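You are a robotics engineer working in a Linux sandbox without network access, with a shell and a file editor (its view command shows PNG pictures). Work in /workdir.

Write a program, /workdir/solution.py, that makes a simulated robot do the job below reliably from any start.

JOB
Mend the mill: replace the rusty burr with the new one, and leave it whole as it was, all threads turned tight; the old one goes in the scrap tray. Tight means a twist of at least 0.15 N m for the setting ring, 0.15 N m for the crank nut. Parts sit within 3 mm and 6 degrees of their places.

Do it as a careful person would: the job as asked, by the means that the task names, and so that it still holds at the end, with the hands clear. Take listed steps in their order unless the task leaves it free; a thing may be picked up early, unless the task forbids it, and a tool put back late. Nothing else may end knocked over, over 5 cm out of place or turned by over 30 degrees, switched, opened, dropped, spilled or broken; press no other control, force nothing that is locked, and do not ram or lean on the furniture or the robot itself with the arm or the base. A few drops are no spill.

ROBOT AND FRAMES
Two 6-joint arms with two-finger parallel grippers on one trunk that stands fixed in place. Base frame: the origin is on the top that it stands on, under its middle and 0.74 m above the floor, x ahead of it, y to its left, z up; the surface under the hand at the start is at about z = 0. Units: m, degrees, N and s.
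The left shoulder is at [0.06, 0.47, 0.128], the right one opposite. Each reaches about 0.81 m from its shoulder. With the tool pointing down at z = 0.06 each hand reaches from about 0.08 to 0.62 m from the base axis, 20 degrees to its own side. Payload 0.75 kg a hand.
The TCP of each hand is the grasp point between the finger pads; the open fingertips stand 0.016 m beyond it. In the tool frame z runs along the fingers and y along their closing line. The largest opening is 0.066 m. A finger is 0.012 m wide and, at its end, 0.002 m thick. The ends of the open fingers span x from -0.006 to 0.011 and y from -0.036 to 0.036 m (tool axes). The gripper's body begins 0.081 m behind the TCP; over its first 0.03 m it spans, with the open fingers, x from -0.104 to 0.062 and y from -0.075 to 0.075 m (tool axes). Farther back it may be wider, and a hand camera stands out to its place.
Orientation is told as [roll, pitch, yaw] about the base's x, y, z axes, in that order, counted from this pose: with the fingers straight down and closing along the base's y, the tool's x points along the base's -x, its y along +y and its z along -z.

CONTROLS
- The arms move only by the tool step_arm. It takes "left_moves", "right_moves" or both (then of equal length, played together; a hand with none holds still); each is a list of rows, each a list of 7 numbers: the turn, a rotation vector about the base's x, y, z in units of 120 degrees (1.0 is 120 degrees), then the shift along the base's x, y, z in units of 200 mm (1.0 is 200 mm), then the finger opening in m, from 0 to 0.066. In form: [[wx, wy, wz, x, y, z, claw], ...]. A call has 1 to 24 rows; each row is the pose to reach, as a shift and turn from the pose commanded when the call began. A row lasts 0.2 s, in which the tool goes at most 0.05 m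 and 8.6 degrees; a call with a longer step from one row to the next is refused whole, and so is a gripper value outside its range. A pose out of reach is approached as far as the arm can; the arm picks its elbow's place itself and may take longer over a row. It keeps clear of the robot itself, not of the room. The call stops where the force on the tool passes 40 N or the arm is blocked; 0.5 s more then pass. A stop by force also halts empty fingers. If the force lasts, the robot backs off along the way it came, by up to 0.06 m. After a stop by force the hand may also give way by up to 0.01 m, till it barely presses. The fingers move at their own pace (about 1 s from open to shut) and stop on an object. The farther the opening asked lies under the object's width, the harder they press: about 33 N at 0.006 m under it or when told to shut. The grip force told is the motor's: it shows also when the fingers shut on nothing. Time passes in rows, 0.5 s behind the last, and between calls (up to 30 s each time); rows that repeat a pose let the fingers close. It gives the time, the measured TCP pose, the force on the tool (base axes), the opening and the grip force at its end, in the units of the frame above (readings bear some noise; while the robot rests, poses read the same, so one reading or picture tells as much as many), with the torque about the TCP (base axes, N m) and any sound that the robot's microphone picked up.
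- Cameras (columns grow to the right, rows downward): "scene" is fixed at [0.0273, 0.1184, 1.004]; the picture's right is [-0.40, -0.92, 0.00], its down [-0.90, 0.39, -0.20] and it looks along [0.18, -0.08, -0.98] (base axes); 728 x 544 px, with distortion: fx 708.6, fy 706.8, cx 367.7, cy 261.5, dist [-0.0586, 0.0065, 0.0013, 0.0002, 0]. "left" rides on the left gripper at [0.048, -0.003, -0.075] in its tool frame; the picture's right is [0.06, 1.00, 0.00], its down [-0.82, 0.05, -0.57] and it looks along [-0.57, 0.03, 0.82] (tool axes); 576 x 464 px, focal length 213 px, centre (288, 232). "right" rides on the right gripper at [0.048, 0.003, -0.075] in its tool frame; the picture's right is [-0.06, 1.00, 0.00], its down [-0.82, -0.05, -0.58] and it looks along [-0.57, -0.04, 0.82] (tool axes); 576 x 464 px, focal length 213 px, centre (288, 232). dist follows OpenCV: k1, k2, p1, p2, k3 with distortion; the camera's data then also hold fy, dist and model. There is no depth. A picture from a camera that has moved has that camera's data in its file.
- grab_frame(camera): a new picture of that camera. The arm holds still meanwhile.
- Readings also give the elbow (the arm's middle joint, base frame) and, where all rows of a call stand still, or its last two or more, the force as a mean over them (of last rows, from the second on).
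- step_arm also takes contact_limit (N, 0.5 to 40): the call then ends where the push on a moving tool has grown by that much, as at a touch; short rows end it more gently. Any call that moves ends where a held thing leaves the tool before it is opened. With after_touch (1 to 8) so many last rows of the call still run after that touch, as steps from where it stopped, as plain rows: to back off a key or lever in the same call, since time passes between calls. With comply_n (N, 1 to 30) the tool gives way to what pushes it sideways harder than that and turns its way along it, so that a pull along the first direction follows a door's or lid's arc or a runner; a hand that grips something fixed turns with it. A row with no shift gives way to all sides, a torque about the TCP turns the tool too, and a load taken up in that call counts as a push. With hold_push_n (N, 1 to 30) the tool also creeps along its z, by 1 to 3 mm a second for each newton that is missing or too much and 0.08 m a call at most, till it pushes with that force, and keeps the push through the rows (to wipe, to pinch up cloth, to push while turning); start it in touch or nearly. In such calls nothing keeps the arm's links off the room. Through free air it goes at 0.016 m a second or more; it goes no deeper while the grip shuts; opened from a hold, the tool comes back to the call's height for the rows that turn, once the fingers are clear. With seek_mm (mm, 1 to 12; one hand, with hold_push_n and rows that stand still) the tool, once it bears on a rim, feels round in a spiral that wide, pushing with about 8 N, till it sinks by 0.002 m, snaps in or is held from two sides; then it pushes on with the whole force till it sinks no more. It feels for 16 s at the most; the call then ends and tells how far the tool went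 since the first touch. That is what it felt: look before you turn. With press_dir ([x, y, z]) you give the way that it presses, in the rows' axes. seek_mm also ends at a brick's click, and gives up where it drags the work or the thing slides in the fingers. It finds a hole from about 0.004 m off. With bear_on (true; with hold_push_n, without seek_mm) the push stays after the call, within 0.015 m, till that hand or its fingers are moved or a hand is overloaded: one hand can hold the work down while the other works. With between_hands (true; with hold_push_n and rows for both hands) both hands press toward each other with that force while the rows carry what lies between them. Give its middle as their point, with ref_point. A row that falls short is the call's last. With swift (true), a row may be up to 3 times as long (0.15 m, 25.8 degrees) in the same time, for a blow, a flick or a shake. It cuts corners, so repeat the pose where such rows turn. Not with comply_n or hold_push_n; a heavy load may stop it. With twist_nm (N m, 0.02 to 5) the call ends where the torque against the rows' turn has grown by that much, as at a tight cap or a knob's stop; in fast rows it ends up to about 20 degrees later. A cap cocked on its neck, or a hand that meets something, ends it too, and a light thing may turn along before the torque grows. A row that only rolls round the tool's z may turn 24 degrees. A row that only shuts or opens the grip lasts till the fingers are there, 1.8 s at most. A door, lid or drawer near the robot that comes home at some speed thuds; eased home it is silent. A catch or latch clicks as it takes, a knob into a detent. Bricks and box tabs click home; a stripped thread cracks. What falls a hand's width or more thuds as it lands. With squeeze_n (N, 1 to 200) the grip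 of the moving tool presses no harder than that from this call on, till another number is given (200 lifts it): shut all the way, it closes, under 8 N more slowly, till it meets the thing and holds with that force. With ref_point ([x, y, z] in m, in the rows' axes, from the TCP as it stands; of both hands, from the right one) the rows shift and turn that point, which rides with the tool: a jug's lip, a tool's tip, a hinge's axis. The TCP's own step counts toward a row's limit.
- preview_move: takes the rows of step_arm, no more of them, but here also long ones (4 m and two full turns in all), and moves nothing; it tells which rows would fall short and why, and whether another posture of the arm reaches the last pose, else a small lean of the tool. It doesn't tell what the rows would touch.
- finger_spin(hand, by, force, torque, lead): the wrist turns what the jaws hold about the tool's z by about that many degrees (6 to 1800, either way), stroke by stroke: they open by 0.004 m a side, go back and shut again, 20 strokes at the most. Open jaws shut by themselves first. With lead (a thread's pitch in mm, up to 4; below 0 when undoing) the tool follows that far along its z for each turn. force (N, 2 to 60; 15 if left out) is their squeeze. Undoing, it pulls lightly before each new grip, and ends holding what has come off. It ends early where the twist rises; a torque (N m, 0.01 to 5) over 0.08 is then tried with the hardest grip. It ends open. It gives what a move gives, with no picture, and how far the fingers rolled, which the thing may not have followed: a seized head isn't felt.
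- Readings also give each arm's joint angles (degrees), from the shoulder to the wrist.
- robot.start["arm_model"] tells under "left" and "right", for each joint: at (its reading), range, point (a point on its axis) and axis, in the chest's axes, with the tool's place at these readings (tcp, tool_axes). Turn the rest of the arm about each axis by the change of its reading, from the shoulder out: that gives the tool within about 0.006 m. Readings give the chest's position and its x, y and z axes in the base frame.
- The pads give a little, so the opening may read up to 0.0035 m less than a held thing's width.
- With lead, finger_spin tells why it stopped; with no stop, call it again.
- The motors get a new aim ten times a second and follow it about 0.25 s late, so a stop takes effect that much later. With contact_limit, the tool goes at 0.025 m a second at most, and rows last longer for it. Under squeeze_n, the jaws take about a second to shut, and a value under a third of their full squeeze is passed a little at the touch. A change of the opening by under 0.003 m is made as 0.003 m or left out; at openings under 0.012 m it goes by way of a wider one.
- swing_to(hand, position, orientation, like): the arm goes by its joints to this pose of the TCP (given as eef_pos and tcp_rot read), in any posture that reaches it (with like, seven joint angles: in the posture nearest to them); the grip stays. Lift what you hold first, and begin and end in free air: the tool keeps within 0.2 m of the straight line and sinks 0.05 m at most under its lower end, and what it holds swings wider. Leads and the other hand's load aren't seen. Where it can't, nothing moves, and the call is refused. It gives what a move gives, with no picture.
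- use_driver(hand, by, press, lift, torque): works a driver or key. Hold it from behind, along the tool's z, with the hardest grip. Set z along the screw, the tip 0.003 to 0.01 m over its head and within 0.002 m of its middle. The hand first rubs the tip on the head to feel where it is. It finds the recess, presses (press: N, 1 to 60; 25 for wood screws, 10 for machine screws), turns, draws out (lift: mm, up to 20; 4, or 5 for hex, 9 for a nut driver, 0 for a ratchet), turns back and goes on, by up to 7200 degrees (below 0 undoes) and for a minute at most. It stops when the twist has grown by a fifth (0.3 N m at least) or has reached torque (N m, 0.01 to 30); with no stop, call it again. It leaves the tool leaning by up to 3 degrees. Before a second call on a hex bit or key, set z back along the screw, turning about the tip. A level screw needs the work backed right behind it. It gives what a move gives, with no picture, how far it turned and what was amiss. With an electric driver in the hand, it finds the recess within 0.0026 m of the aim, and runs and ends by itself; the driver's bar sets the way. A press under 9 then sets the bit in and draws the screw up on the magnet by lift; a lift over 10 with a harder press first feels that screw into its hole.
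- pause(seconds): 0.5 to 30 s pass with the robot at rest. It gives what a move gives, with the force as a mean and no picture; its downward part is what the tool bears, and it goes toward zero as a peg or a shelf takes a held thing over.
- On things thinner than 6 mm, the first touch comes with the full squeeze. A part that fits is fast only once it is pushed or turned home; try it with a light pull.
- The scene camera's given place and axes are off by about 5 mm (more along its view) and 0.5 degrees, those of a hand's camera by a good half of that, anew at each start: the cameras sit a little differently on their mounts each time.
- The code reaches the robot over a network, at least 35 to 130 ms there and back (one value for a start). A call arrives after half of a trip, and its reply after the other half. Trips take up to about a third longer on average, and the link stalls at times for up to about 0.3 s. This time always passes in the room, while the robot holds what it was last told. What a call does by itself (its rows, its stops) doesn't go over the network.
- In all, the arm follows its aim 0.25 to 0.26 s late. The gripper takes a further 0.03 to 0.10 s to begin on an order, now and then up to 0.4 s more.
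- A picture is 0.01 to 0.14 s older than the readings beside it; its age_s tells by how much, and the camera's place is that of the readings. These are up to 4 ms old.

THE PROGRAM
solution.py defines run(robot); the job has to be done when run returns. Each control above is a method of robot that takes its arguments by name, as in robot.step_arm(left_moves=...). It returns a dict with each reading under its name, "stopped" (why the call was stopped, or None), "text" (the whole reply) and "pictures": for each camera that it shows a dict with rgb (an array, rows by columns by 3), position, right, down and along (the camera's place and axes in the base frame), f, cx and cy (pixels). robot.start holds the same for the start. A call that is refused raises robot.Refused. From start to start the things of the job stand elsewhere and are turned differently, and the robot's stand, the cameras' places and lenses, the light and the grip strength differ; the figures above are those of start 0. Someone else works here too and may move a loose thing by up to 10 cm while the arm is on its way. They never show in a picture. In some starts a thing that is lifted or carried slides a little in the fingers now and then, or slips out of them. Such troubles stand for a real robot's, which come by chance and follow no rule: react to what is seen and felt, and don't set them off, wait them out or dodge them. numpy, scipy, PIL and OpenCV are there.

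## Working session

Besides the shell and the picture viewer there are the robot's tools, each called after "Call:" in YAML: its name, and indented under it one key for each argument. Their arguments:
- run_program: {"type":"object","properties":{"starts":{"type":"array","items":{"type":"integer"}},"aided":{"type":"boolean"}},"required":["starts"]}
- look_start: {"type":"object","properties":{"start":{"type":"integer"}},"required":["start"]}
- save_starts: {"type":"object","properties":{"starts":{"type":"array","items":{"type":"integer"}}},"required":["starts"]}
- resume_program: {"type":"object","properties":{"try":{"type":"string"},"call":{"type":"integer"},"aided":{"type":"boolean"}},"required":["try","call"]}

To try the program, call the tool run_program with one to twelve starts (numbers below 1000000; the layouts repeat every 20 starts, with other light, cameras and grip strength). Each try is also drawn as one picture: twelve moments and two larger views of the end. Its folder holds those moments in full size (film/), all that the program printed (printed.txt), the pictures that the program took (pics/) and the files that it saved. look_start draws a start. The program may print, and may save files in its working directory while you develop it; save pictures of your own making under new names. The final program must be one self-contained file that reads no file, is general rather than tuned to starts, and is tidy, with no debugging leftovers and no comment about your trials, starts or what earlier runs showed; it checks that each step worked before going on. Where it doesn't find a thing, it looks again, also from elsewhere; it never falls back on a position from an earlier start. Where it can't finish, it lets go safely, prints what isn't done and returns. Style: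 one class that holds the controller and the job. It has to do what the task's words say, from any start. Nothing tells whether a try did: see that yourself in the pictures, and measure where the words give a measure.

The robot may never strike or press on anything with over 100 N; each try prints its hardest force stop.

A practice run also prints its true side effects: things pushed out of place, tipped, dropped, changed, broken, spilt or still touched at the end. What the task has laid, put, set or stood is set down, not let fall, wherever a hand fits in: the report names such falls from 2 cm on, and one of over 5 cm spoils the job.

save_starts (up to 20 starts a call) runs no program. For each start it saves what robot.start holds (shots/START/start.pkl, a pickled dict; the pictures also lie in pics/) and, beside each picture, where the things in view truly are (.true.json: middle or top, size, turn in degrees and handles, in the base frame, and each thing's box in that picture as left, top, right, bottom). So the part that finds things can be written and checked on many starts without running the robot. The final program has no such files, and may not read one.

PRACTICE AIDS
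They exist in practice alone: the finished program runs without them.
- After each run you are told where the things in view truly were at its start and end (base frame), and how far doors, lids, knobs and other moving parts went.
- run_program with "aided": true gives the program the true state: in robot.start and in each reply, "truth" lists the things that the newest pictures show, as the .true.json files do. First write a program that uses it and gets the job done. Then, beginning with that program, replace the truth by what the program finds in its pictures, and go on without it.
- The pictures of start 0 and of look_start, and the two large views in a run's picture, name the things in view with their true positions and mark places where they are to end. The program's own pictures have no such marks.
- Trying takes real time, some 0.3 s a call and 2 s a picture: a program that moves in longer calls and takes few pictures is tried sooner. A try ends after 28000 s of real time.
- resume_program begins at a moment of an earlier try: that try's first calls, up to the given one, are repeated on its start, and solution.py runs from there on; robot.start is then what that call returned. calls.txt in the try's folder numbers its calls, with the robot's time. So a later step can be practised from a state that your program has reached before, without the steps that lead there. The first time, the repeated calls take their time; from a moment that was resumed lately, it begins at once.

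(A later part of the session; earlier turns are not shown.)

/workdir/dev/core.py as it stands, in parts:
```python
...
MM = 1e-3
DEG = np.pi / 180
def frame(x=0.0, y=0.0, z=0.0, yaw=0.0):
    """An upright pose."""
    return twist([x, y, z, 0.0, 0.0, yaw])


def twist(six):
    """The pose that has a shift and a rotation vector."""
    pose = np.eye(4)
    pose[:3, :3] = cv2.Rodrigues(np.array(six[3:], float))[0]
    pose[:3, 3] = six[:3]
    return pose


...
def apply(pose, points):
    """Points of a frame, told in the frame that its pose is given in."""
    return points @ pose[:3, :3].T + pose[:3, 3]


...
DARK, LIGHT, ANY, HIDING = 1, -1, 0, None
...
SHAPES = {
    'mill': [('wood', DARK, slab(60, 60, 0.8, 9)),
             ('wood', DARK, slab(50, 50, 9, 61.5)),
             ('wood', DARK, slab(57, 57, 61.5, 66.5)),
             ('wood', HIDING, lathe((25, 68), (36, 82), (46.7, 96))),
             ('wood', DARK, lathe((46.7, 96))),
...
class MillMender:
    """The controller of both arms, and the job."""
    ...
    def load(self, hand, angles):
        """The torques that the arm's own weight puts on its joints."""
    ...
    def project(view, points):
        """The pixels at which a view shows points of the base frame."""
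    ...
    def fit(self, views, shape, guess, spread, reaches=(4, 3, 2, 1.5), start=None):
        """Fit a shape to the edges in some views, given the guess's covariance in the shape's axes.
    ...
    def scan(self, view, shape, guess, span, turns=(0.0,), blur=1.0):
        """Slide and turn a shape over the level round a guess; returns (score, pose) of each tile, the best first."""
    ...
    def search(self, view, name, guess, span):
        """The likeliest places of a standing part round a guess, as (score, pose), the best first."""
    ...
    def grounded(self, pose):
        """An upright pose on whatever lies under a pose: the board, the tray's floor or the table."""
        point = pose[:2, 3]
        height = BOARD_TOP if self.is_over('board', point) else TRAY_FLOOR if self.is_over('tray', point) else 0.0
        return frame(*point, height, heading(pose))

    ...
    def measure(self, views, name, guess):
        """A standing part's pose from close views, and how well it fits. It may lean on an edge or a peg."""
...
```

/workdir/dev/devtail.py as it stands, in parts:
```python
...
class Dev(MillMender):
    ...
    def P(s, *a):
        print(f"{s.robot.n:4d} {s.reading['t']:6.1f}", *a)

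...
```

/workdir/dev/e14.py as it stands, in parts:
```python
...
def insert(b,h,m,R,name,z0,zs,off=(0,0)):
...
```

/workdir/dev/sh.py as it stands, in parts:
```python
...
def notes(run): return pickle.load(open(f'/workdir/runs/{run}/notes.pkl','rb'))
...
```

Call:
run_program:
  starts: [100,101,103,104,106,108,109,110,111,113,115,119]
  aided: true

```text
start 100: the program ran to its end; ended at 799 s after 595 calls; force stops 0; side effects: none; picture: runs/048_start100/film.png
truly, at the start (base frame, m): spice mill box middle [0.21, 0.0, 0.08], turned 63.0 degrees; new burr middle [0.321, -0.212, 0.029], turned 34.0 degrees; mill spring middle [0.21, 0.0, 0.12], turned 63.0 degrees; mill crank middle [0.23, 0.037, 0.157], turned 63.0 degrees; setting ring middle [0.21, 0.0, 0.132], turned 63.0 degrees; crank nut middle [0.21, 0.0, 0.161], turned 63.0 degrees; rusty burr middle [0.21, 0.0, 0.091], turned 63.0 degrees; scrap tray top [0.291, 0.189, 0.004], turned 97.0 degrees; scrap tray middle [0.291, 0.189, 0.012], turned 97.0 degrees; mill parts board middle [0.308, -0.257, 0.009], turned 90.0 degrees
truly, at the end (base frame, m): spice mill box middle [0.211, 0.0, 0.08], turned 63.0 degrees; new burr middle [0.35, -0.115, 0.021], turned 73.0 degrees; mill spring middle [0.218, -0.127, 0.008], turned -167.0 degrees; mill crank middle [0.337, -0.444, 0.012], turned -71.0 degrees; setting ring middle [0.275, -0.212, 0.013], turned -16.0 degrees; crank nut middle [0.177, -0.252, 0.011], turned -67.0 degrees; rusty burr middle [0.211, 0.0, 0.091], turned 63.0 degrees; scrap tray top [0.291, 0.189, 0.004], turned 97.0 degrees; mill parts board middle [0.309, -0.257, 0.009], turned 90.0 degrees; scrap tray middle [0.291, 0.189, 0.012],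 turned 97.0 degrees

start 101: the program ran to its end; ended at 762 s after 600 calls; force stops 0; side effects: none; picture: runs/048_start101/film.png
truly, at the start (base frame, m): spice mill box middle [0.265, -0.03, 0.08], turned 73.0 degrees; new burr middle [0.318, -0.282, 0.029], turned 8.0 degrees; mill spring middle [0.265, -0.03, 0.12], turned 73.0 degrees; mill crank middle [0.278, 0.011, 0.157], turned 73.0 degrees; setting ring middle [0.265, -0.03, 0.132], turned 73.0 degrees; crank nut middle [0.265, -0.03, 0.161], turned 73.0 degrees; rusty burr middle [0.265, -0.03, 0.091], turned 73.0 degrees; scrap tray top [0.288, 0.174, 0.004], turned 70.0 degrees; scrap tray middle [0.288, 0.174, 0.012], turned 70.0 degrees; mill parts board middle [0.32, -0.264, 0.009], turned 123.0 degrees
truly, at the end (base frame, m): spice mill box middle [0.266, -0.029, 0.08], turned 73.0 degrees; new burr middle [0.33, -0.237, 0.022], turned -37.0 degrees; mill spring middle [0.367, -0.393, 0.008], turned -78.0 degrees; mill crank middle [0.477, -0.265, 0.02], turned -91.0 degrees; setting ring middle [0.378, -0.326, 0.013], turned 47.0 degrees; crank nut middle [0.148, -0.278, 0.012], turned 155.0 degrees; rusty burr middle [0.266, -0.029, 0.091], turned 73.0 degrees; scrap tray top [0.288, 0.174, 0.004], turned 70.0 degrees; mill parts board middle [0.32, -0.264, 0.009], turned 123.0 degrees; scrap tray middle [0.288, 0.174, 0.012], turned 70.0 degrees

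start 103: the program ran to its end; ended at 767 s after 580 calls; force stops 0; side effects: none; picture: runs/048_start103/film.png
truly, at the start (base frame, m): spice mill box middle [0.224, -0.005, 0.08], turned 118.0 degrees; new burr middle [0.115, -0.154, 0.021], turned -96.0 degrees; mill spring middle [0.224, -0.005, 0.12], turned 118.0 degrees; mill crank middle [0.204, 0.032, 0.157], turned 118.0 degrees; setting ring middle [0.224, -0.005, 0.132], turned 118.0 degrees; crank nut middle [0.224, -0.005, 0.161], turned 118.0 degrees; rusty burr middle [0.224, -0.005, 0.091], turned 118.0 degrees; scrap tray top [0.151, 0.165, 0.004], turned 95.0 degrees; scrap tray middle [0.151, 0.165, 0.012], turned 95.0 degrees; mill parts board middle [0.262, -0.241, 0.009], turned 88.0 degrees
truly, at the end (base frame, m): spice mill box middle [0.224, -0.005, 0.08], turned 119.0 degrees; new burr middle [0.307, -0.201, 0.029], turned -119.0 degrees; mill spring middle [0.178, -0.182, 0.016], turned 167.0 degrees; mill crank middle [0.193, -0.142, 0.027], turned 96.0 degrees; setting ring middle [0.167, -0.152, 0.01], turned 101.0 degrees; crank nut middle [0.251, -0.245, 0.02], turned 79.0 degrees; rusty burr middle [0.224, -0.005, 0.091], turned 119.0 degrees; scrap tray top [0.151, 0.165, 0.004], turned 95.0 degrees; mill parts board middle [0.262, -0.241, 0.009], turned 88.0 degrees; scrap tray middle [0.151, 0.165, 0.012], turned 95.0 degrees

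start 104: the program ran to its end; ended at 823 s after 621 calls; force stops 0; side effects: ml crank was dropped, not set down; ml ring was dropped, not set down; ml nut was dropped, not set down; picture: runs/048_start104/film.png
truly, at the start (base frame, m): spice mill box middle [0.341, -0.011, 0.08], turned 88.0 degrees; new burr middle [0.334, -0.295, 0.029], turned 15.0 degrees; mill spring middle [0.341, -0.011, 0.12], turned 88.0 degrees; mill crank middle [0.343, 0.031, 0.157], turned 88.0 degrees; setting ring middle [0.341, -0.011, 0.132], turned 88.0 degrees; crank nut middle [0.341, -0.011, 0.161], turned 88.0 degrees; rusty burr middle [0.341, -0.011, 0.091], turned 88.0 degrees; scrap tray top [0.272, 0.171, 0.004], turned 114.0 degrees; scrap tray middle [0.272, 0.171, 0.012], turned 114.0 degrees; mill parts board middle [0.294, -0.296, 0.009], turned 55.0 degrees
truly, at the end (base frame, m): spice mill box middle [0.342, -0.011, 0.08], turned 88.0 degrees; new burr middle [0.169, -0.143, 0.021], turned 131.0 degrees; mill spring middle [0.284, -0.138, 0.008], turned 85.0 degrees; mill crank middle [0.228, -0.29, 0.027], turned 25.0 degrees; setting ring middle [0.308, -0.177, 0.013], turned 71.0 degrees; crank nut middle [0.198, -0.251, 0.012], turned 41.0 degrees; rusty burr middle [0.341, -0.011, 0.091], turned 88.0 degrees; scrap tray top [0.272, 0.171, 0.004], turned 114.0 degrees; mill parts board middle [0.295, -0.296, 0.009], turned 55.0 degrees; scrap tray middle [0.272, 0.171, 0.012], turned 114.0 degrees

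start 106: the program ran to its end; ended at 827 s after 595 calls; force stops 0; side effects: none; picture: runs/048_start106/film.png
truly, at the start (base frame, m): spice mill box middle [0.236, -0.053, 0.08], turned 51.0 degrees; new burr middle [0.201, -0.255, 0.029], turned 107.0 degrees; mill crank middle [0.263, -0.021, 0.157], turned 51.0 degrees; setting ring middle [0.236, -0.053, 0.132], turned 51.0 degrees; crank nut middle [0.236, -0.053, 0.161], turned 51.0 degrees; rusty burr middle [0.236, -0.053, 0.091], turned 51.0 degrees; scrap tray top [0.293, 0.122, 0.004], turned 78.0 degrees; scrap tray middle [0.293, 0.122, 0.012], turned 78.0 degrees; mill parts board middle [0.245, -0.297, 0.009], turned 83.0 degrees
truly, at the end (base frame, m): spice mill box middle [0.237, -0.053, 0.08], turned 51.0 degrees; new burr middle [0.229, -0.222, 0.029], turned 69.0 degrees; mill spring middle [0.3, -0.355, 0.016], turned 51.0 degrees; mill crank middle [0.141, -0.227, 0.025], turned 17.0 degrees; setting ring middle [0.155, -0.19, 0.009], turned 67.0 degrees; crank nut middle [0.099, -0.133, 0.012], turned 22.0 degrees; rusty burr middle [0.236, -0.053, 0.091], turned 51.0 degrees; scrap tray top [0.293, 0.122, 0.004], turned 78.0 degrees; mill parts board middle [0.246, -0.297, 0.009], turned 83.0 degrees; scrap tray middle [0.293, 0.122, 0.012], turned 78.0 degrees
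recover at call 399

start 108: the program ran to its end; ended at 840 s after 656 calls; force stops 0; side effects: none; picture: runs/048_start108/film.png
truly, at the start (base frame, m): spice mill box middle [0.22, -0.029, 0.08], turned 88.0 degrees; new burr middle [0.205, -0.213, 0.029], turned -116.0 degrees; mill crank middle [0.221, 0.013, 0.157], turned 88.0 degrees; setting ring middle [0.22, -0.029, 0.132], turned 88.0 degrees; crank nut middle [0.22, -0.029, 0.161], turned 88.0 degrees; rusty burr middle [0.22, -0.029, 0.091], turned 88.0 degrees; scrap tray top [0.314, 0.157, 0.004], turned 96.0 degrees; scrap tray middle [0.314, 0.157, 0.012], turned 96.0 degrees; mill parts board middle [0.284, -0.235, 0.009], turned 104.0 degrees
truly, at the end (base frame, m): spice mill box middle [0.22, -0.028, 0.08], turned 88.0 degrees; new burr middle [0.231, -0.174, 0.029], turned -105.0 degrees; mill spring middle [0.465, -0.332, 0.008], turned 110.0 degrees; mill crank middle [0.304, -0.305, 0.028], turned 47.0 degrees; setting ring middle [0.145, -0.115, 0.005], turned -177.0 degrees; crank nut middle [0.335, -0.152, 0.02], turned -41.0 degrees; rusty burr middle [0.22, -0.028, 0.091], turned 88.0 degrees; scrap tray top [0.314, 0.157, 0.004], turned 96.0 degrees; mill parts board middle [0.286, -0.237, 0.009], turned 104.0 degrees; scrap tray middle [0.314, 0.157, 0.012], turned 96.0 degrees

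start 109: the program ran to its end; ended at 815 s after 644 calls; force stops 0; side effects: none; picture: runs/048_start109/film.png
truly, at the start (base frame, m): spice mill box middle [0.213, 0.007, 0.08], turned 36.0 degrees; new burr middle [0.373, -0.187, 0.029], turned 19.0 degrees; mill spring middle [0.213, 0.007, 0.12], turned 36.0 degrees; mill crank middle [0.247, 0.032, 0.157], turned 36.0 degrees; setting ring middle [0.213, 0.007, 0.132], turned 36.0 degrees; crank nut middle [0.213, 0.007, 0.161], turned 36.0 degrees; rusty burr middle [0.213, 0.007, 0.091], turned 36.0 degrees; scrap tray top [0.314, 0.174, 0.004], turned 90.0 degrees; scrap tray middle [0.314, 0.174, 0.012], turned 90.0 degrees; mill parts board middle [0.366, -0.244, 0.009], turned 87.0 degrees
truly, at the end (base frame, m): spice mill box middle [0.213, 0.007, 0.08], turned 36.0 degrees; new burr middle [0.311, -0.245, 0.034], turned -30.0 degrees; mill spring middle [0.257, -0.243, 0.008], turned -2.0 degrees; mill crank middle [0.197, -0.253, 0.02], turned 47.0 degrees; setting ring middle [0.351, -0.163, 0.013], turned 115.0 degrees; crank nut middle [0.211, -0.334, 0.012], turned 116.0 degrees; rusty burr middle [0.213, 0.007, 0.091], turned 36.0 degrees; scrap tray top [0.314, 0.174, 0.004], turned 90.0 degrees; mill parts board middle [0.366, -0.244, 0.009], turned 87.0 degrees; scrap tray middle [0.314, 0.174, 0.012], turned 90.0 degrees
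recover at call 369

start 110: the program ran to its end; ended at 813 s after 582 calls; force stops 0; side effects: none; picture: runs/048_start110/film.png
truly, at the start (base frame, m): spice mill box middle [0.373, -0.006, 0.08], turned 110.0 degrees; new burr middle [0.322, -0.179, 0.029], turned -177.0 degrees; mill crank middle [0.359, 0.033, 0.157], turned 110.0 degrees; setting ring middle [0.373, -0.006, 0.132], turned 110.0 degrees; crank nut middle [0.373, -0.006, 0.161], turned 110.0 degrees; rusty burr middle [0.373, -0.006, 0.091], turned 110.0 degrees; scrap tray top [0.346, 0.182, 0.004], turned 126.0 degrees; scrap tray middle [0.346, 0.182, 0.012], turned 126.0 degrees; mill parts board middle [0.366, -0.291, 0.009], turned 77.0 degrees
truly, at the end (base frame, m): spice mill box middle [0.374, -0.006, 0.08], turned 111.0 degrees; new burr middle [0.363, -0.213, 0.029], turned 90.0 degrees; mill spring middle [0.129, -0.119, 0.008], turned 40.0 degrees; mill crank middle [0.134, -0.298, 0.02], turned 1.0 degrees; setting ring middle [0.261, -0.219, 0.005], turned -138.0 degrees; crank nut middle [0.329, -0.459, 0.011], turned 64.0 degrees; rusty burr middle [0.374, -0.006, 0.091], turned 111.0 degrees; scrap tray top [0.346, 0.182, 0.004], turned 126.0 degrees; mill parts board middle [0.367, -0.291, 0.009], turned 77.0 degrees; scrap tray middle [0.346, 0.182, 0.012], turned 126.0 degrees

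start 111: the program ran to its end; ended at 813 s after 607 calls; force stops 0; side effects: none; picture: runs/048_start111/film.png
truly, at the start (base frame, m): spice mill box middle [0.284, -0.022, 0.08], turned 115.0 degrees; new burr middle [0.31, -0.183, 0.029], turned -23.0 degrees; mill spring middle [0.284, -0.022, 0.12], turned 115.0 degrees; mill crank middle [0.266, 0.016, 0.157], turned 115.0 degrees; setting ring middle [0.284, -0.022, 0.132], turned 115.0 degrees; crank nut middle [0.284, -0.022, 0.161], turned 115.0 degrees; rusty burr middle [0.284, -0.022, 0.091], turned 115.0 degrees; scrap tray top [0.249, 0.191, 0.004], turned 118.0 degrees; scrap tray middle [0.249, 0.191, 0.012], turned 118.0 degrees; mill parts board middle [0.275, -0.276, 0.009], turned 89.0 degrees
truly, at the end (base frame, m): spice mill box middle [0.285, -0.022, 0.08], turned 115.0 degrees; new burr middle [0.248, -0.23, 0.029], turned -98.0 degrees; mill spring middle [0.159, -0.228, 0.008], turned 9.0 degrees; mill crank middle [0.318, -0.31, 0.02], turned 41.0 degrees; setting ring middle [0.269, -0.294, 0.013], turned -163.0 degrees; crank nut middle [0.128, -0.195, 0.012], turned 134.0 degrees; rusty burr middle [0.285, -0.022, 0.091], turned 116.0 degrees; scrap tray top [0.249, 0.191, 0.004], turned 118.0 degrees; mill parts board middle [0.275, -0.271, 0.009], turned 88.0 degrees; scrap tray middle [0.249, 0.191, 0.012], turned 118.0 degrees

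start 113: the program ran to its end; ended at 815 s after 638 calls; force stops 0; side effects: none; picture: runs/048_start113/film.png
truly, at the start (base frame, m): spice mill box middle [0.276, -0.026, 0.08], turned 19.0 degrees; new burr middle [0.224, -0.319, 0.029], turned -178.0 degrees; mill spring middle [0.276, -0.026, 0.12], turned 19.0 degrees; mill crank middle [0.316, -0.013, 0.157], turned 19.0 degrees; setting ring middle [0.276, -0.026, 0.132], turned 19.0 degrees; crank nut middle [0.276, -0.026, 0.161], turned 19.0 degrees; rusty burr middle [0.276, -0.026, 0.091], turned 19.0 degrees; scrap tray top [0.298, 0.153, 0.004], turned 63.0 degrees; scrap tray middle [0.298, 0.153, 0.012], turned 63.0 degrees; mill parts board middle [0.279, -0.285, 0.009], turned 112.0 degrees
truly, at the end (base frame, m): spice mill box middle [0.276, -0.026, 0.08], turned 19.0 degrees; new burr middle [0.373, -0.101, 0.021], turned -133.0 degrees; mill spring middle [0.252, -0.308, 0.026], turned -85.0 degrees; mill crank middle [0.31, -0.279, 0.02], turned 17.0 degrees; setting ring middle [0.259, -0.307, 0.013], turned 167.0 degrees; crank nut middle [0.072, -0.188, 0.012], turned 5.0 degrees; rusty burr middle [0.276, -0.026, 0.091], turned 19.0 degrees; scrap tray top [0.298, 0.153, 0.004], turned 63.0 degrees; mill parts board middle [0.28, -0.281, 0.009], turned 111.0 degrees; scrap tray middle [0.298, 0.153, 0.012], turned 63.0 degrees

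start 115: the program ran to its end; ended at 875 s after 648 calls; force stops 0; side effects: none; picture: runs/048_start115/film.png
truly, at the start (base frame, m): spice mill box middle [0.256, -0.017, 0.08], turned 116.0 degrees; new burr middle [0.223, -0.243, 0.029], turned -126.0 degrees; mill crank middle [0.238, 0.021, 0.157], turned 116.0 degrees; setting ring middle [0.256, -0.017, 0.132], turned 116.0 degrees; crank nut middle [0.256, -0.017, 0.161], turned 116.0 degrees; rusty burr middle [0.256, -0.017, 0.091], turned 116.0 degrees; scrap tray top [0.318, 0.16, 0.004], turned 115.0 degrees; mill parts board middle [0.289, -0.236, 0.009], turned 88.0 degrees; scrap tray middle [0.318, 0.16, 0.012], turned 115.0 degrees
truly, at the end (base frame, m): spice mill box middle [0.258, -0.017, 0.08], turned 117.0 degrees; new burr middle [0.147, -0.178, 0.021], turned -73.0 degrees; mill spring middle [0.318, -0.335, 0.016], turned 118.0 degrees; mill crank middle [0.272, -0.25, 0.02], turned 82.0 degrees; setting ring middle [0.287, -0.177, 0.013], turned 133.0 degrees; crank nut middle [0.183, -0.286, 0.012], turned 144.0 degrees; rusty burr middle [0.258, -0.017, 0.091], turned 117.0 degrees; scrap tray top [0.318, 0.16, 0.004], turned 115.0 degrees; mill parts board middle [0.29, -0.236, 0.009], turned 88.0 degrees; scrap tray middle [0.318, 0.16, 0.012], turned 115.0 degrees

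start 119: the program ran to its end; ended at 835 s after 621 calls; force stops 0; side effects: none; picture: runs/048_start119/film.png
truly, at the start (base frame, m): spice mill box middle [0.17, -0.008, 0.08], turned 88.0 degrees; new burr middle [0.253, -0.154, 0.029], turned -103.0 degrees; mill crank middle [0.171, 0.034, 0.157], turned 88.0 degrees; setting ring middle [0.17, -0.008, 0.132], turned 88.0 degrees; crank nut middle [0.17, -0.008, 0.161], turned 88.0 degrees; rusty burr middle [0.17, -0.008, 0.091], turned 88.0 degrees; scrap tray top [0.323, 0.111, 0.004], turned 105.0 degrees; mill parts board middle [0.32, -0.233, 0.009], turned 125.0 degrees; scrap tray middle [0.323, 0.111, 0.012], turned 105.0 degrees
truly, at the end (base frame, m): spice mill box middle [0.17, -0.007, 0.08], turned 88.0 degrees; new burr middle [0.29, -0.131, 0.029], turned -120.0 degrees; mill spring middle [0.2, -0.255, 0.008], turned 30.0 degrees; mill crank middle [0.153, -0.231, 0.012], turned 107.0 degrees; setting ring middle [0.297, -0.281, 0.013], turned -35.0 degrees; crank nut middle [0.344, -0.181, 0.02], turned -67.0 degrees; rusty burr middle [0.17, -0.007, 0.091], turned 88.0 degrees; scrap tray top [0.323, 0.111, 0.004], turned 105.0 degrees; mill parts board middle [0.319, -0.232, 0.009], turned 124.0 degrees; scrap tray middle [0.323, 0.111, 0.012], turned 105.0 degrees
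```

```bash
cd /workdir; python3 - <<'E'
import glob,re,ast,numpy as np
R=[]
for f in sorted(glob.glob('runs/048_*/log.txt')):
    t=open(f).read()
    if 'Traceback' in t: print(f, 'TB', re.findall(r'\n(\w+Error.*)',t))
    for m in re.finditer(r'DROP (.*?) (natural|tilted) z (\S+) (\[.*?\]) (.*)',t):
        d=ast.literal_eval(m.group(5)); p=ast.literal_eval(m.group(4))
        R.append((m.group(1),m.group(2),f[14:17],m.group(3),None if d is None else (d['tilt'],round(np.hypot(d['centre'][0]-p[0],d['centre'][1]-p[1])*1e3))))
for n in ('nut','spring','new burr','ring','crank'):
    for k in ('natural','tilted'):
        print(n,k,[(r[2],r[3],r[4]) for r in R if r[:2]==(n,k)])
E
grep -h -B3 -A3 Trouble runs/048_start10[69]/log.txt | cut -c1-200; grep -h DROP runs/048_start100/log.txt
```

```text
runs/048_start103/log.txt TB []
runs/048_start113/log.txt TB []
nut natural [('100', '0.21', (71, 71)), ('101', '0.20', (180, 58)), ('104', '0.15', (180, 38)), ('106', '0.15', (180, 43)), ('109', '0.19', (180, 65)), ('115', '0.19', (72, 99))]
nut tilted [('108', '0.07', (140, 19)), ('110', '0.07', (71, 60)), ('111', '0.07', (0, 69)), ('113', '0.07', (180, 33)), ('119', '0.07', (72, 7))]
spring natural [('108', '0.19', (90, 86)), ('109', '0.19', (0, 6)), ('110', '0.18', (90, 146)), ('111', '0.22', (180, 46)), ('113', '0.18', (0, 6)), ('115', '0.15', (0, 7))]
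spring tilted [('100', '0.07', (90, 31)), ('101', '0.07', (0, 24)), ('103', '0.07', (0, 20)), ('104', '0.07', (0, 16)), ('106', '0.07', (90, 2)), ('119', '0.07', (90, 26))]
new burr natural [('101', '0.15', (101, 59)), ('103', '0.21', (0, 4)), ('110', '0.12', (0, 15)), ('111', '0.14', (0, 5)), ('115', '0.15', (0, 6))]
new burr tilted [('100', '0.07', (0, 38)), ('104', '0.07', (0, 47)), ('106', '0.07', (0, 49)), ('108', '0.07', (0, 38)), ('109', '0.07', (23, 8)), ('113', '0.07', (0, 41)), ('119', '0.07', (0, 47))]
ring natural [('104', '0.21', (0, 8)), ('109', '0.22', (0, 6)), ('111', '0.21', (180, 11))]
ring tilted [('100', '0.07', (0, 20)), ('101', '0.07', (0, 22)), ('103', '0.07', (21, 34)), ('106', '0.07', (24, 26)), ('108', '0.07', (0, 50)), ('110', '0.07', (0, 56)), ('115', '0.07', (0, 42)), ('119', '0.07', (0, 28))]
crank natural [('100', '0.13', (78, 78)), ('101', '0.19', (0, 176)), ('103', '0.17', (9, 45)), ('104', '0.21', (53, 56)), ('108', '0.21', (0, 32)), ('109', '0.16', (0, 61)), ('110', '0.21', (0, 116))]
crank tilted [('106', '0.07', (5, 15)), ('111', '0.07', (78, 29)), ('113', '0.07', (78, 31)), ('115', '0.07', (78, 23)), ('119', '0.07', (78, 33))]
 396  507.4 mill r q0.95 at [238.7 -49.0  -0.0] y50.5 t0.1 err [ 1.7  4.0 -0.0] ey-0.5 T0 surprise 3.61
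 396  507.4 held spring r q0.74 at [238.9 -49.8 168.0] y67.4 t0.9 err [ 2.9  4.2 -0.0] rel [ 1.4  0.7 -0.0] T0 change [-0.5  0.3  0.1 -0.1  0.6  0.0]
   !! 399 step_arm stopped in row 16 (right hand): the held thing left the tool; the commanded pose is now the measured one ["right joints allow a turn about the tool's z of: [230.0, -110.0]", 'heard:
Trouble: the right arm stopped: stopped in row 16 (right hand): the held thing left the tool; the commanded pose is now the measured one
 399  514.2 RECOVER
 404  520.0 board s q0.93 at [ 247.4 -292.1    8.3] y83.2 t0.7 err [ 2.4  4.9  8.3] ey0.2 T0
 404  520.0 mill s q0.82 at [239.5 -49.4   1.3] y50.9 t1.0 err [ 2.5  3.6  1.3] ey-0.1 T0
--
 368  449.0 mill r q0.83 at [220.3  11.2  -0.1] y36.2 t0.1 err [ 7.3  4.2 -0.1] ey0.2 T0 surprise 3.41
 368  449.0 held ring r q0.53 at [ 219.5    9.8  169.4] y76.7 t0.4 err [ 7.5  3.8  0.4] rel [ 0.3  0.1  0.4] T0 change [ 0.3 -0.2  0.9 -0.1 -0.6  0.4]
   !! 369 step_arm stopped in row 3 (right hand): the held thing left the tool; the commanded pose is now the measured one ["right joints allow a turn about the tool's z of: [180.0, -170.0]", 'stopped
Trouble: the right arm stopped: stopped in row 3 (right hand): the held thing left the tool; the commanded pose is now the measured one
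 369  451.2 RECOVER
 373  455.4 board s q0.94 at [ 372.1 -241.7   16.7] y87.2 t0.4 err [  6.1   2.3  16.7] ey0.2 T0
 373  455.4 mill s q0.97 at [ 220.2   11.4   13.8] y36.2 t0.7 err [  7.2   4.4  13.8] ey0.2 T0
 447  565.2 DROP nut natural z 0.21 [0.237, -0.214] {'name': 'crank nut', 'centre': [0.177, -0.252, 0.011], 'size': [0.024, 0.024, 0.023], 'yaw': -67.0, 'tilt': 71, 'foot_top_z': [-0.008, 0.031]}
 482  623.4 DROP spring tilted z 0.07 [0.234, -0.153] {'name': 'mill spring', 'centre': [0.218, -0.127, 0.008], 'size': [0.016, 0.015, 0.016], 'yaw': -167.0, 'tilt': 90, 'foot_top_z': [-0.002, 0.018]}
 517  682.5 DROP new burr tilted z 0.07 [0.348, -0.153] {'name': 'new burr', 'centre': [0.35, -0.115, 0.021], 'size': [0.035, 0.035, 0.042], 'yaw': 73.0, 'tilt': 0, 'foot_top_z': [0.0, 0.042]}
 553  736.5 DROP ring tilted z 0.07 [0.255, -0.215] {'name': 'setting ring', 'centre': [0.275, -0.212, 0.013], 'size': [0.03, 0.03, 0.01], 'yaw': -16.0, 'tilt': 0, 'foot_top_z': [0.008, 0.018]}
 587  785.7 DROP crank natural z 0.13 [0.335, -0.366] {'name': 'mill crank', 'centre': [0.337, -0.444, 0.012], 'size': [0.104, 0.024, 0.04], 'yaw': -71.0, 'tilt': 78, 'foot_top_z': [-0.005, 0.03]}
```

```bash
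cd /workdir; grep -A12 Traceback runs/048_start103/log.txt | tail -8 | cut -c1-200; cat dev/s1.py | head -40; cat > dev/f0.py <<'E'
import sys, pickle, glob, cv2, numpy as np
sys.path.insert(0,'/workdir/dev')
from core import *
TN = {'new burr': 'new burr', 'rusty burr': 'rusty burr', 'spring': 'mill spring', 'ring': 'setting ring', 'crank': 'mill crank',
      'nut': 'crank nut', 'mill': 'spice mill box', 'board': 'mill parts board', 'tray': 'scrap tray'}
def pics(d):
    fs=sorted(glob.glob(d+'/pics/*.png'), key=lambda f:int(f.split('/')[-1].split('_')[0]))
    return [f for f in fs if not f.split('/')[-1].startswith('000')]
def full(d,v,P):
    f=P[v['pic']-1]; assert v['camera'] in f,(f,v['camera'])
    return {**v,'image':cv2.imread(f)[:,:,::-1].astype(np.float32),'fields':{},'file':f}
def cases(run, prefix='close '):
    for d in sorted(glob.glob(f'/workdir/runs/{run}_*')):
        N=pickle.load(open(d+'/notes.pkl','rb')); P=pics(d)
        for n in N:
            if n['tag'].startswith(prefix):
                name=n['tag'][len(prefix):]
                views=[full(d,v,P) for v in (n['views'] or [n['view']])]
                t=next((x for v in views[::-1] for x in v['truth'] if x['name']==TN.get(name)),None)
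                yield d,name,views,t,n
M=MillMender.__new__(MillMender)
E
python3 - <<'E'
exec(open('/workdir/dev/f0.py').read())
ims=[]
for d,name,views,t,n in cases('048'):
    if t and t['tilt']>30 and not (name in('ring','spring') and t['tilt']>170):
        row=[]
        for v in views:
            c=M.project(v,np.array([t['centre']]))[0].round().astype(int); r=45 if name!='crank' else 100
            im=cv2.copyMakeBorder(v['image'],120,120,120,120,cv2.BORDER_CONSTANT)[c[1]+120-r:c[1]+120+r,c[0]+120-r:c[0]+120+r]
            row.append(cv2.resize(im,(150,150),interpolation=cv2.INTER_CUBIC).clip(0,255)[:,:,::-1].astype(np.uint8))
        im=np.hstack(row).copy(); cv2.putText(im,f"{d[-3:]} {name} {t['tilt']}",(2,12),0,.45,(0,255,255),1); ims.append(im)
while len(ims)%4: ims.append(ims[0]*0)
cv2.imwrite('/workdir/dev/v1.png',np.vstack([np.hstack(ims[i:i+4]) for i in range(0,len(ims),4)]))
E
```

```text
    self.drive(hand, targets, **options)
    ~~~~~~~~~~^^^^^^^^^^^^^^^^^^^^^^^^^^
  File "solution.py", line 1568, in drive
    try: MillMender.drive(s, hand, targets, pace, rest, **options)
         ~~~~~~~~~~~~~~~~^^^^^^^^^^^^^^^^^^^^^^^^^^^^^^^^^^^^^^^^^
  File "solution.py", line 331, in drive
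    reply = self.call('step_arm', **{hand + '_moves': rows}, **options)
  File "solution.py", line 1563, in call
import sys,pickle,json,time,numpy as np
sys.path.insert(0,'/workdir/dev'); from core import *
np.set_printoptions(precision=1,suppress=True,linewidth=250)
class R:
    def __init__(s,st): s.start=st
    def grab_frame(s,camera): return s.start
class M(MillMender):
    def note(s,*a,**k): pass
def load(n):
    st=pickle.load(open(f'/workdir/shots/{n}/start.pkl','rb')); m=M(R(st)); v=m.look('scene')
    t=json.load(open(f'/workdir/shots/{n}/pics/000_scene.true.json')); t=t['things'] if isinstance(t,dict) else t
    return m,v,{x['name']:x for x in t if 'centre' in x}
if __name__=='__main__':
  for n in sys.argv[1:]:
    m,v,t=load(n)
    if 'new burr' not in t: print(n,'hidden'); continue
    b=t['mill parts board']; B=m.spot(v,'board')
    if B is None: print(n,'no board'); continue
    tr=np.array(t['new burr']['centre'][:2])+B[:2,3]-b['centre'][:2]
    t0=time.time(); f=m.search(v,'new burr',frame(*B[:2,3],BOARD_TOP),0.24)
    good=[round(s,2) for s,p in f if np.linalg.norm(p[:2,3]-tr)<0.014]; bad=[round(s,2) for s,p in f if np.linalg.norm(p[:2,3]-tr)>=0.014]
    print(n,'tilt',t['new burr']['tilt'],'good',np.array(good[:1]).tolist(),'bad',np.array(bad[:3]).tolist(),'%.1fs'%(time.time()-t0), 'on board',np.linalg.solve(B,np.r_[tr,0,1])[:2]*1e3)
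```

View /workdir/dev/v1.png

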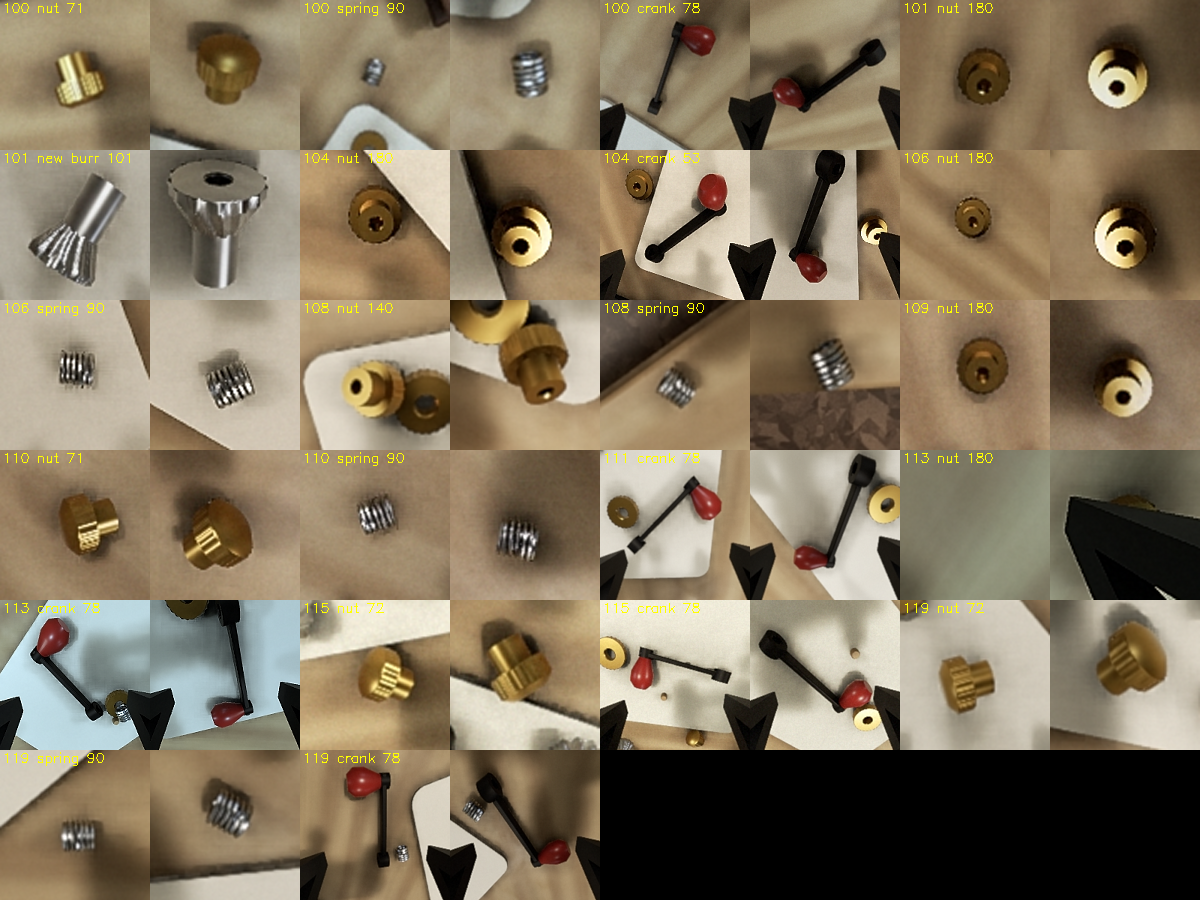

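```bash
cd /workdir; for s in 103 113; do grep -B3 -A26 Traceback runs/048_start$s/log.txt | grep -v '^ *[~^]*$' | grep -E 'Refused|line .* in|DROP|!!' | cut -c1-330; done; grep -A6 'DROP nut' runs/048_start113/log.txt | cut -c1-250
```

```text
  File "solution.py", line 1666, in run
  File "solution.py", line 348, in move
  File "solution.py", line 1568, in drive
  File "solution.py", line 331, in drive
  File "solution.py", line 1563, in call
  File "solution.py", line 305, in call
  File "solution.py", line 1537, in f
Refused: row 1 steps farther than a row can; nothing moved
   !! 442 step_arm None ["right joints allow a turn about the tool's z of: [170.0, -170.0]", 'heard: thud']
  File "solution.py", line 1666, in run
  File "solution.py", line 348, in move
  File "solution.py", line 1568, in drive
  File "solution.py", line 331, in drive
  File "solution.py", line 1563, in call
  File "solution.py", line 305, in call
  File "solution.py", line 1537, in f
Refused: row 1 steps farther than a row can; nothing moved
   !! 597 step_arm None ["right joints allow a turn about the tool's z of: [170.0, -170.0]", 'heard: thud']
 488  599.3 DROP nut tilted z 0.07 [0.148, -0.154] {'name': 'crank nut', 'centre': [0.153, -0.187, 0.012], 'size': [0.024, 0.024, 0.023], 'yaw': 3.0, 'tilt': 180, 'foot_top_z': [0.0, 0.023]}
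 488  599.3 drop nut s q0.00
 492  604.1 board r q0.91 at [ 278.5 -281.7   -0.0] y110.8 t0.1 err [-1.5 -0.7 -0.0] ey-0.2 T0 surprise 1.28
 496  610.8 board r q0.91 at [ 277.8 -281.1    0.5] y110.8 t0.1 err [-2.2 -0.1  0.5] ey-0.2 T0 surprise 3.02
 496  610.8 close nut r q0.00
 502  620.1 board r q0.94 at [ 278.2 -283.6    0.2] y110.8 t0.0 err [-1.8 -2.6  0.2] ey-0.2 T0 surprise 1.46
 502  620.1 inspect spring r q0.38 at [ 250.2 -377.2    7.9] y-35.0 t0.6 err [-1.8 -2.2 -0.1] rel [-1.2  0.3 -0.1] T0
```

```bash
cd /workdir; cat > dev/f1.py <<'E'
exec(open('/workdir/dev/f0.py').read())
import time
np.set_printoptions(precision=1,suppress=True,linewidth=200)
FALLS={'nut':[(0,71),(0,180)],'spring':[(0,90)],'ring':[(0,90)],'new burr':[(0,101),(0,180)],'crank':[(78,0),(-78,0)]}
def stance(name,roll,pitch):
    pose=twist([0,0,0,roll*DEG,pitch*DEG,0]); c=apply(pose,np.concatenate([p[2] for p in SHAPES[name]]))
    return frame(*(-(c.min(0)+c.max(0))/2)[:2],-c[:,2].min())@pose
def fallen(self,views,name,place):
    res=[]
    spread=np.diag([2*MM,2*MM,1.5*MM,3*DEG,3*DEG,8*DEG])**2
    for fall in FALLS[name]:
        S=stance(name,*fall)
        shape=[(name,ANY,apply(S,c)) for _,_,c in SHAPES[name]]
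        best=(0,0,None)
        for sc,start in self.scan(views[-1],shape,place,0.025,np.arange(1 if fall[1]==180 else 24)*15*DEG,2.0)[:5]:
            pose,q,_=self.fit(views,shape,start,spread,(6,4,3,2,1.5))
            best=max(best,(q,sc,pose@S),key=lambda r:r[0])
        res.append((fall,)+best)
    return res
rng=np.random.default_rng(0)
for d,name,views,t,n in cases('048'):
    if t is None: continue
    M.calibration=n['cal']; M.tray=frame(9,9)
    c=frame(*(np.array(t['centre'][:2])+rng.normal(0,0.004,2)),0,t['yaw']*DEG)
    g=M.grounded(c@frame(-0.042*(name=='crank')))
    t0=time.time()
    s1,g1=M.search(views[0],name,g,0.025)[0]
    pose,q=M.measure(views,name,M.grounded(g1))
    t1=time.time()
    r=fallen(M,views,name,M.grounded(c)); r0=fallen(M,views[:1],name,M.grounded(c))
    print(d[-3:],f"{name:9s} T{t['tilt']:3d} up s{s1:.2f} q{q:.2f} |",' '.join(f'{f}: q{q:.2f} s{s:.2f} t{np.arccos(p[2,2])/DEG:.0f}' for f,q,s,p in r if p is not None),'| one view',' '.join(f'{q:.2f}/{s:.2f}' for f,q,s,p in r0),f'{t1-t0:.1f}s {time.time()-t1:.1f}s')
E
python3 dev/f1.py | sort -k2,2 -k3,4
```

```text
101 crank     T  0 up s0.60 q0.68 | (78, 0): q0.33 s0.40 t73 (-78, 0): q0.36 s0.38 t70 | one view 0.51/0.42 0.39/0.38 0.4s 1.3s
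108 crank     T  0 up s0.69 q0.77 | (78, 0): q0.32 s0.48 t63 (-78, 0): q0.31 s0.44 t63 | one view 0.44/0.45 0.28/0.43 0.4s 1.4s
109 crank     T  0 up s0.71 q0.68 | (78, 0): q0.42 s0.40 t83 (-78, 0): q0.43 s0.42 t88 | one view 0.41/0.45 0.34/0.42 0.3s 1.2s
110 crank     T  0 up s0.56 q0.72 | (78, 0): q0.41 s0.44 t74 (-78, 0): q0.37 s0.43 t78 | one view 0.53/0.45 0.40/0.45 0.4s 1.3s
106 crank     T  5 up s0.64 q0.72 | (78, 0): q0.40 s0.40 t66 (-78, 0): q0.43 s0.36 t63 | one view 0.36/0.37 0.34/0.47 0.3s 1.4s
103 crank     T  9 up s0.51 q0.63 | (78, 0): q0.44 s0.33 t66 (-78, 0): q0.41 s0.38 t61 | one view 0.49/0.40 0.39/0.35 0.2s 1.0s
104 crank     T 53 up s0.28 q0.47 | (78, 0): q0.44 s0.39 t65 (-78, 0): q0.54 s0.44 t64 | one view 0.48/0.42 0.47/0.67 0.6s 1.2s
100 crank     T 78 up s0.16 q0.39 | (78, 0): q0.56 s0.67 t83 (-78, 0): q0.45 s0.44 t85 | one view 0.67/0.67 0.53/0.38 0.6s 1.2s
111 crank     T 78 up s0.12 q0.27 | (78, 0): q0.49 s0.38 t84 (-78, 0): q0.48 s0.41 t84 | one view 0.60/0.60 0.50/0.39 0.5s 1.1s
113 crank     T 78 up s0.17 q0.32 | (78, 0): q0.66 s0.59 t81 (-78, 0): q0.54 s0.41 t81 | one view 0.70/0.54 0.51/0.45 0.5s 1.0s
115 crank     T 78 up s0.12 q0.24 | (78, 0): q0.34 s0.39 t77 (-78, 0): q0.53 s0.68 t80 | one view 0.53/0.45 0.55/0.50 0.5s 1.0s
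119 crank     T 78 up s0.19 q0.37 | (78, 0): q0.39 s0.41 t74 (-78, 0): q0.61 s0.70 t82 | one view 0.54/0.39 0.53/0.73 0.4s 0.9s
100 new burr  T  0 up s0.48 q0.70 | (0, 101): q0.31 s0.39 t98 (0, 180): q0.33 s0.00 t178 | one view 0.45/0.37 0.36/0.22 0.7s 0.7s
103 new burr  T  0 up s0.55 q0.79 | (0, 101): q0.31 s0.51 t102 (0, 180): q0.26 s0.00 t179 | one view 0.51/0.37 0.28/0.44 0.8s 0.7s
104 new burr  T  0 up s0.56 q0.80 | (0, 101): q0.27 s0.40 t102 (0, 180): q0.30 s0.41 t179 | one view 0.33/0.31 0.33/0.57 0.7s 0.7s
106 new burr  T  0 up s0.56 q0.76 | (0, 101): q0.32 s0.35 t96 (0, 180): q0.25 s0.27 t178 | one view 0.38/0.33 0.39/0.56 0.8s 0.8s
108 new burr  T  0 up s0.42 q0.76 | (0, 101): q0.27 s0.40 t100 (0, 180): q0.21 s0.29 t178 | one view 0.44/0.30 0.42/0.71 0.4s 0.6s
109 new burr  T 23 up s0.30 q0.39 | (0, 101): q0.33 s0.42 t104 (0, 180): q0.29 s0.32 t178 | one view 0.50/0.48 0.31/0.27 1.0s 0.7s
110 new burr  T  0 up s0.58 q0.68 | (0, 101): q0.30 s0.38 t101 (0, 180): q0.29 s0.65 t178 | one view 0.35/0.35 0.30/0.54 0.8s 0.7s
111 new burr  T  0 up s0.42 q0.59 | (0, 101): q0.24 s0.33 t102 (0, 180): q0.21 s0.08 t178 | one view 0.39/0.41 0.41/0.58 0.8s 0.6s
113 new burr  T  0 up s0.71 q0.77 | (0, 101): q0.28 s0.32 t100 (0, 180): q0.32 s0.00 t178 | one view 0.33/0.30 0.30/0.67 0.3s 0.4s
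115 new burr  T  0 up s0.40 q0.73 | (0, 101): q0.35 s0.44 t98 (0, 180): q0.29 s0.37 t178 | one view 0.35/0.34 0.44/0.53 0.6s 0.5s
119 new burr  T  0 up s0.28 q0.68 | (0, 101): q0.32 s0.38 t103 (0, 180): q0.35 s0.41 t178 | one view 0.38/0.37 0.36/0.24 0.5s 0.5s
101 new burr  T101 up s0.06 q0.29 | (0, 101): q0.74 s0.43 t99 (0, 180): q0.26 s0.36 t178 | one view 0.48/0.41 0.32/0.23 1.0s 0.8s
111 nut       T  0 up s0.42 q0.78 | (0, 71): q0.45 s0.55 t67 (0, 180): q0.40 s0.29 t179 | one view 0.61/0.48 0.62/0.50 0.1s 0.6s
100 nut       T 71 up s0.26 q0.39 | (0, 71): q0.87 s0.77 t70 (0, 180): q0.44 s0.42 t175 | one view 0.55/0.54 0.55/0.00 0.3s 0.6s
110 nut       T 71 up s0.19 q0.40 | (0, 71): q0.82 s0.68 t72 (0, 180): q0.48 s0.54 t177 | one view 0.83/0.62 0.49/0.50 0.3s 0.6s
115 nut       T 72 up s0.18 q0.31 | (0, 71): q0.82 s0.50 t71 (0, 180): q0.50 s0.39 t179 | one view 0.85/0.63 0.54/0.47 0.2s 0.4s
119 nut       T 72 up s0.22 q0.37 | (0, 71): q0.93 s0.66 t73 (0, 180): q0.39 s0.61 t180 | one view 1.00/0.74 0.50/0.64 0.2s 0.5s
108 nut       T140 up s0.23 q0.49 | (0, 71): q0.59 s0.71 t72 (0, 180): q0.35 s0.56 t177 | one view 0.61/0.46 0.63/0.47 0.3s 0.6s
101 nut       T180 up s0.73 q0.79 | (0, 71): q0.45 s0.55 t73 (0, 180): q0.81 s0.62 t179 | one view 0.61/0.72 0.99/0.77 0.1s 0.6s
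104 nut       T180 up s0.68 q0.69 | (0, 71): q0.59 s0.51 t74 (0, 180): q0.84 s0.54 t178 | one view 0.55/0.65 0.85/0.77 0.1s 0.6s
106 nut       T180 up s0.63 q0.83 | (0, 71): q0.53 s0.60 t70 (0, 180): q0.79 s0.59 t180 | one view 0.62/0.59 0.86/0.74 0.1s 0.5s
109 nut       T180 up s0.81 q0.68 | (0, 71): q0.45 s0.55 t73 (0, 180): q0.54 s0.59 t178 | one view 0.48/0.69 1.00/0.89 0.3s 0.6s
113 nut       T180 up s0.00 q0.00 | (0, 71): q0.14 s0.71 t71 (0, 180): q0.14 s0.68 t180 | one view 0.00/0.00 0.00/0.00 0.2s 0.3s
100 ring      T  0 up s0.65 q0.73 | (0, 90): q0.31 s0.55 t94 | one view 0.37/0.58 0.1s 0.5s
101 ring      T  0 up s0.66 q0.86 | (0, 90): q0.36 s0.64 t96 | one view 0.51/0.47 0.1s 0.5s
104 ring      T  0 up s0.52 q0.73 | (0, 90): q0.45 s0.58 t96 | one view 0.53/0.48 0.1s 0.4s
108 ring      T  0 up s0.61 q0.74 | (0, 90): q0.47 s0.47 t91 | one view 0.66/0.51 0.1s 0.4s
109 ring      T  0 up s0.69 q0.81 | (0, 90): q0.38 s0.46 t89 | one view 0.44/0.55 0.1s 0.5s
110 ring      T  0 up s0.53 q0.78 | (0, 90): q0.45 s0.55 t89 | one view 0.49/0.54 0.1s 0.5s
115 ring      T  0 up s0.75 q0.83 | (0, 90): q0.51 s0.58 t90 | one view 0.45/0.47 0.1s 0.3s
119 ring      T  0 up s0.67 q0.77 | (0, 90): q0.44 s0.50 t92 | one view 0.36/0.63 0.1s 0.3s
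103 ring      T 21 up s0.66 q0.70 | (0, 90): q0.40 s0.54 t92 | one view 0.68/0.46 0.3s 0.4s
106 ring      T 24 up s0.51 q0.62 | (0, 90): q0.46 s0.66 t87 | one view 0.65/0.45 0.3s 0.4s
111 ring      T180 up s0.44 q0.76 | (0, 90): q0.35 s0.57 t92 | one view 0.37/0.46 0.1s 0.4s
101 spring    T  0 up s0.40 q0.66 | (0, 90): q0.61 s0.46 t93 | one view 0.56/0.48 0.1s 0.3s
103 spring    T  0 up s0.24 q0.70 | (0, 90): q0.52 s0.46 t92 | one view 0.72/0.42 0.1s 0.3s
104 spring    T  0 up s0.44 q0.65 | (0, 90): q0.58 s0.53 t91 | one view 0.58/0.45 0.1s 0.3s
109 spring    T  0 up s0.41 q0.68 | (0, 90): q0.44 s0.43 t89 | one view 0.58/0.48 0.1s 0.3s
113 spring    T  0 up s0.41 q0.51 | (0, 90): q0.50 s0.57 t89 | one view 0.53/0.46 0.2s 0.2s
115 spring    T  0 up s0.41 q0.66 | (0, 90): q0.53 s0.62 t90 | one view 0.52/0.56 0.1s 0.2s
100 spring    T 90 up s0.14 q0.53 | (0, 90): q0.84 s0.53 t92 | one view 0.55/0.36 0.2s 0.3s
106 spring    T 90 up s0.26 q0.47 | (0, 90): q0.61 s0.61 t91 | one view 0.56/0.70 0.3s 0.3s
108 spring    T 90 up s0.16 q0.43 | (0, 90): q0.48 s0.56 t92 | one view 0.57/0.48 0.2s 0.3s
110 spring    T 90 up s0.22 q0.48 | (0, 90): q0.50 s0.54 t92 | one view 0.67/0.46 0.2s 0.3s
119 spring    T 90 up s0.15 q0.48 | (0, 90): q0.59 s0.54 t92 | one view 0.41/0.32 0.2s 0.2s
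111 spring    T180 up s0.23 q0.69 | (0, 90): q0.48 s0.53 t89 | one view 0.49/0.48 0.1s 0.2s
```

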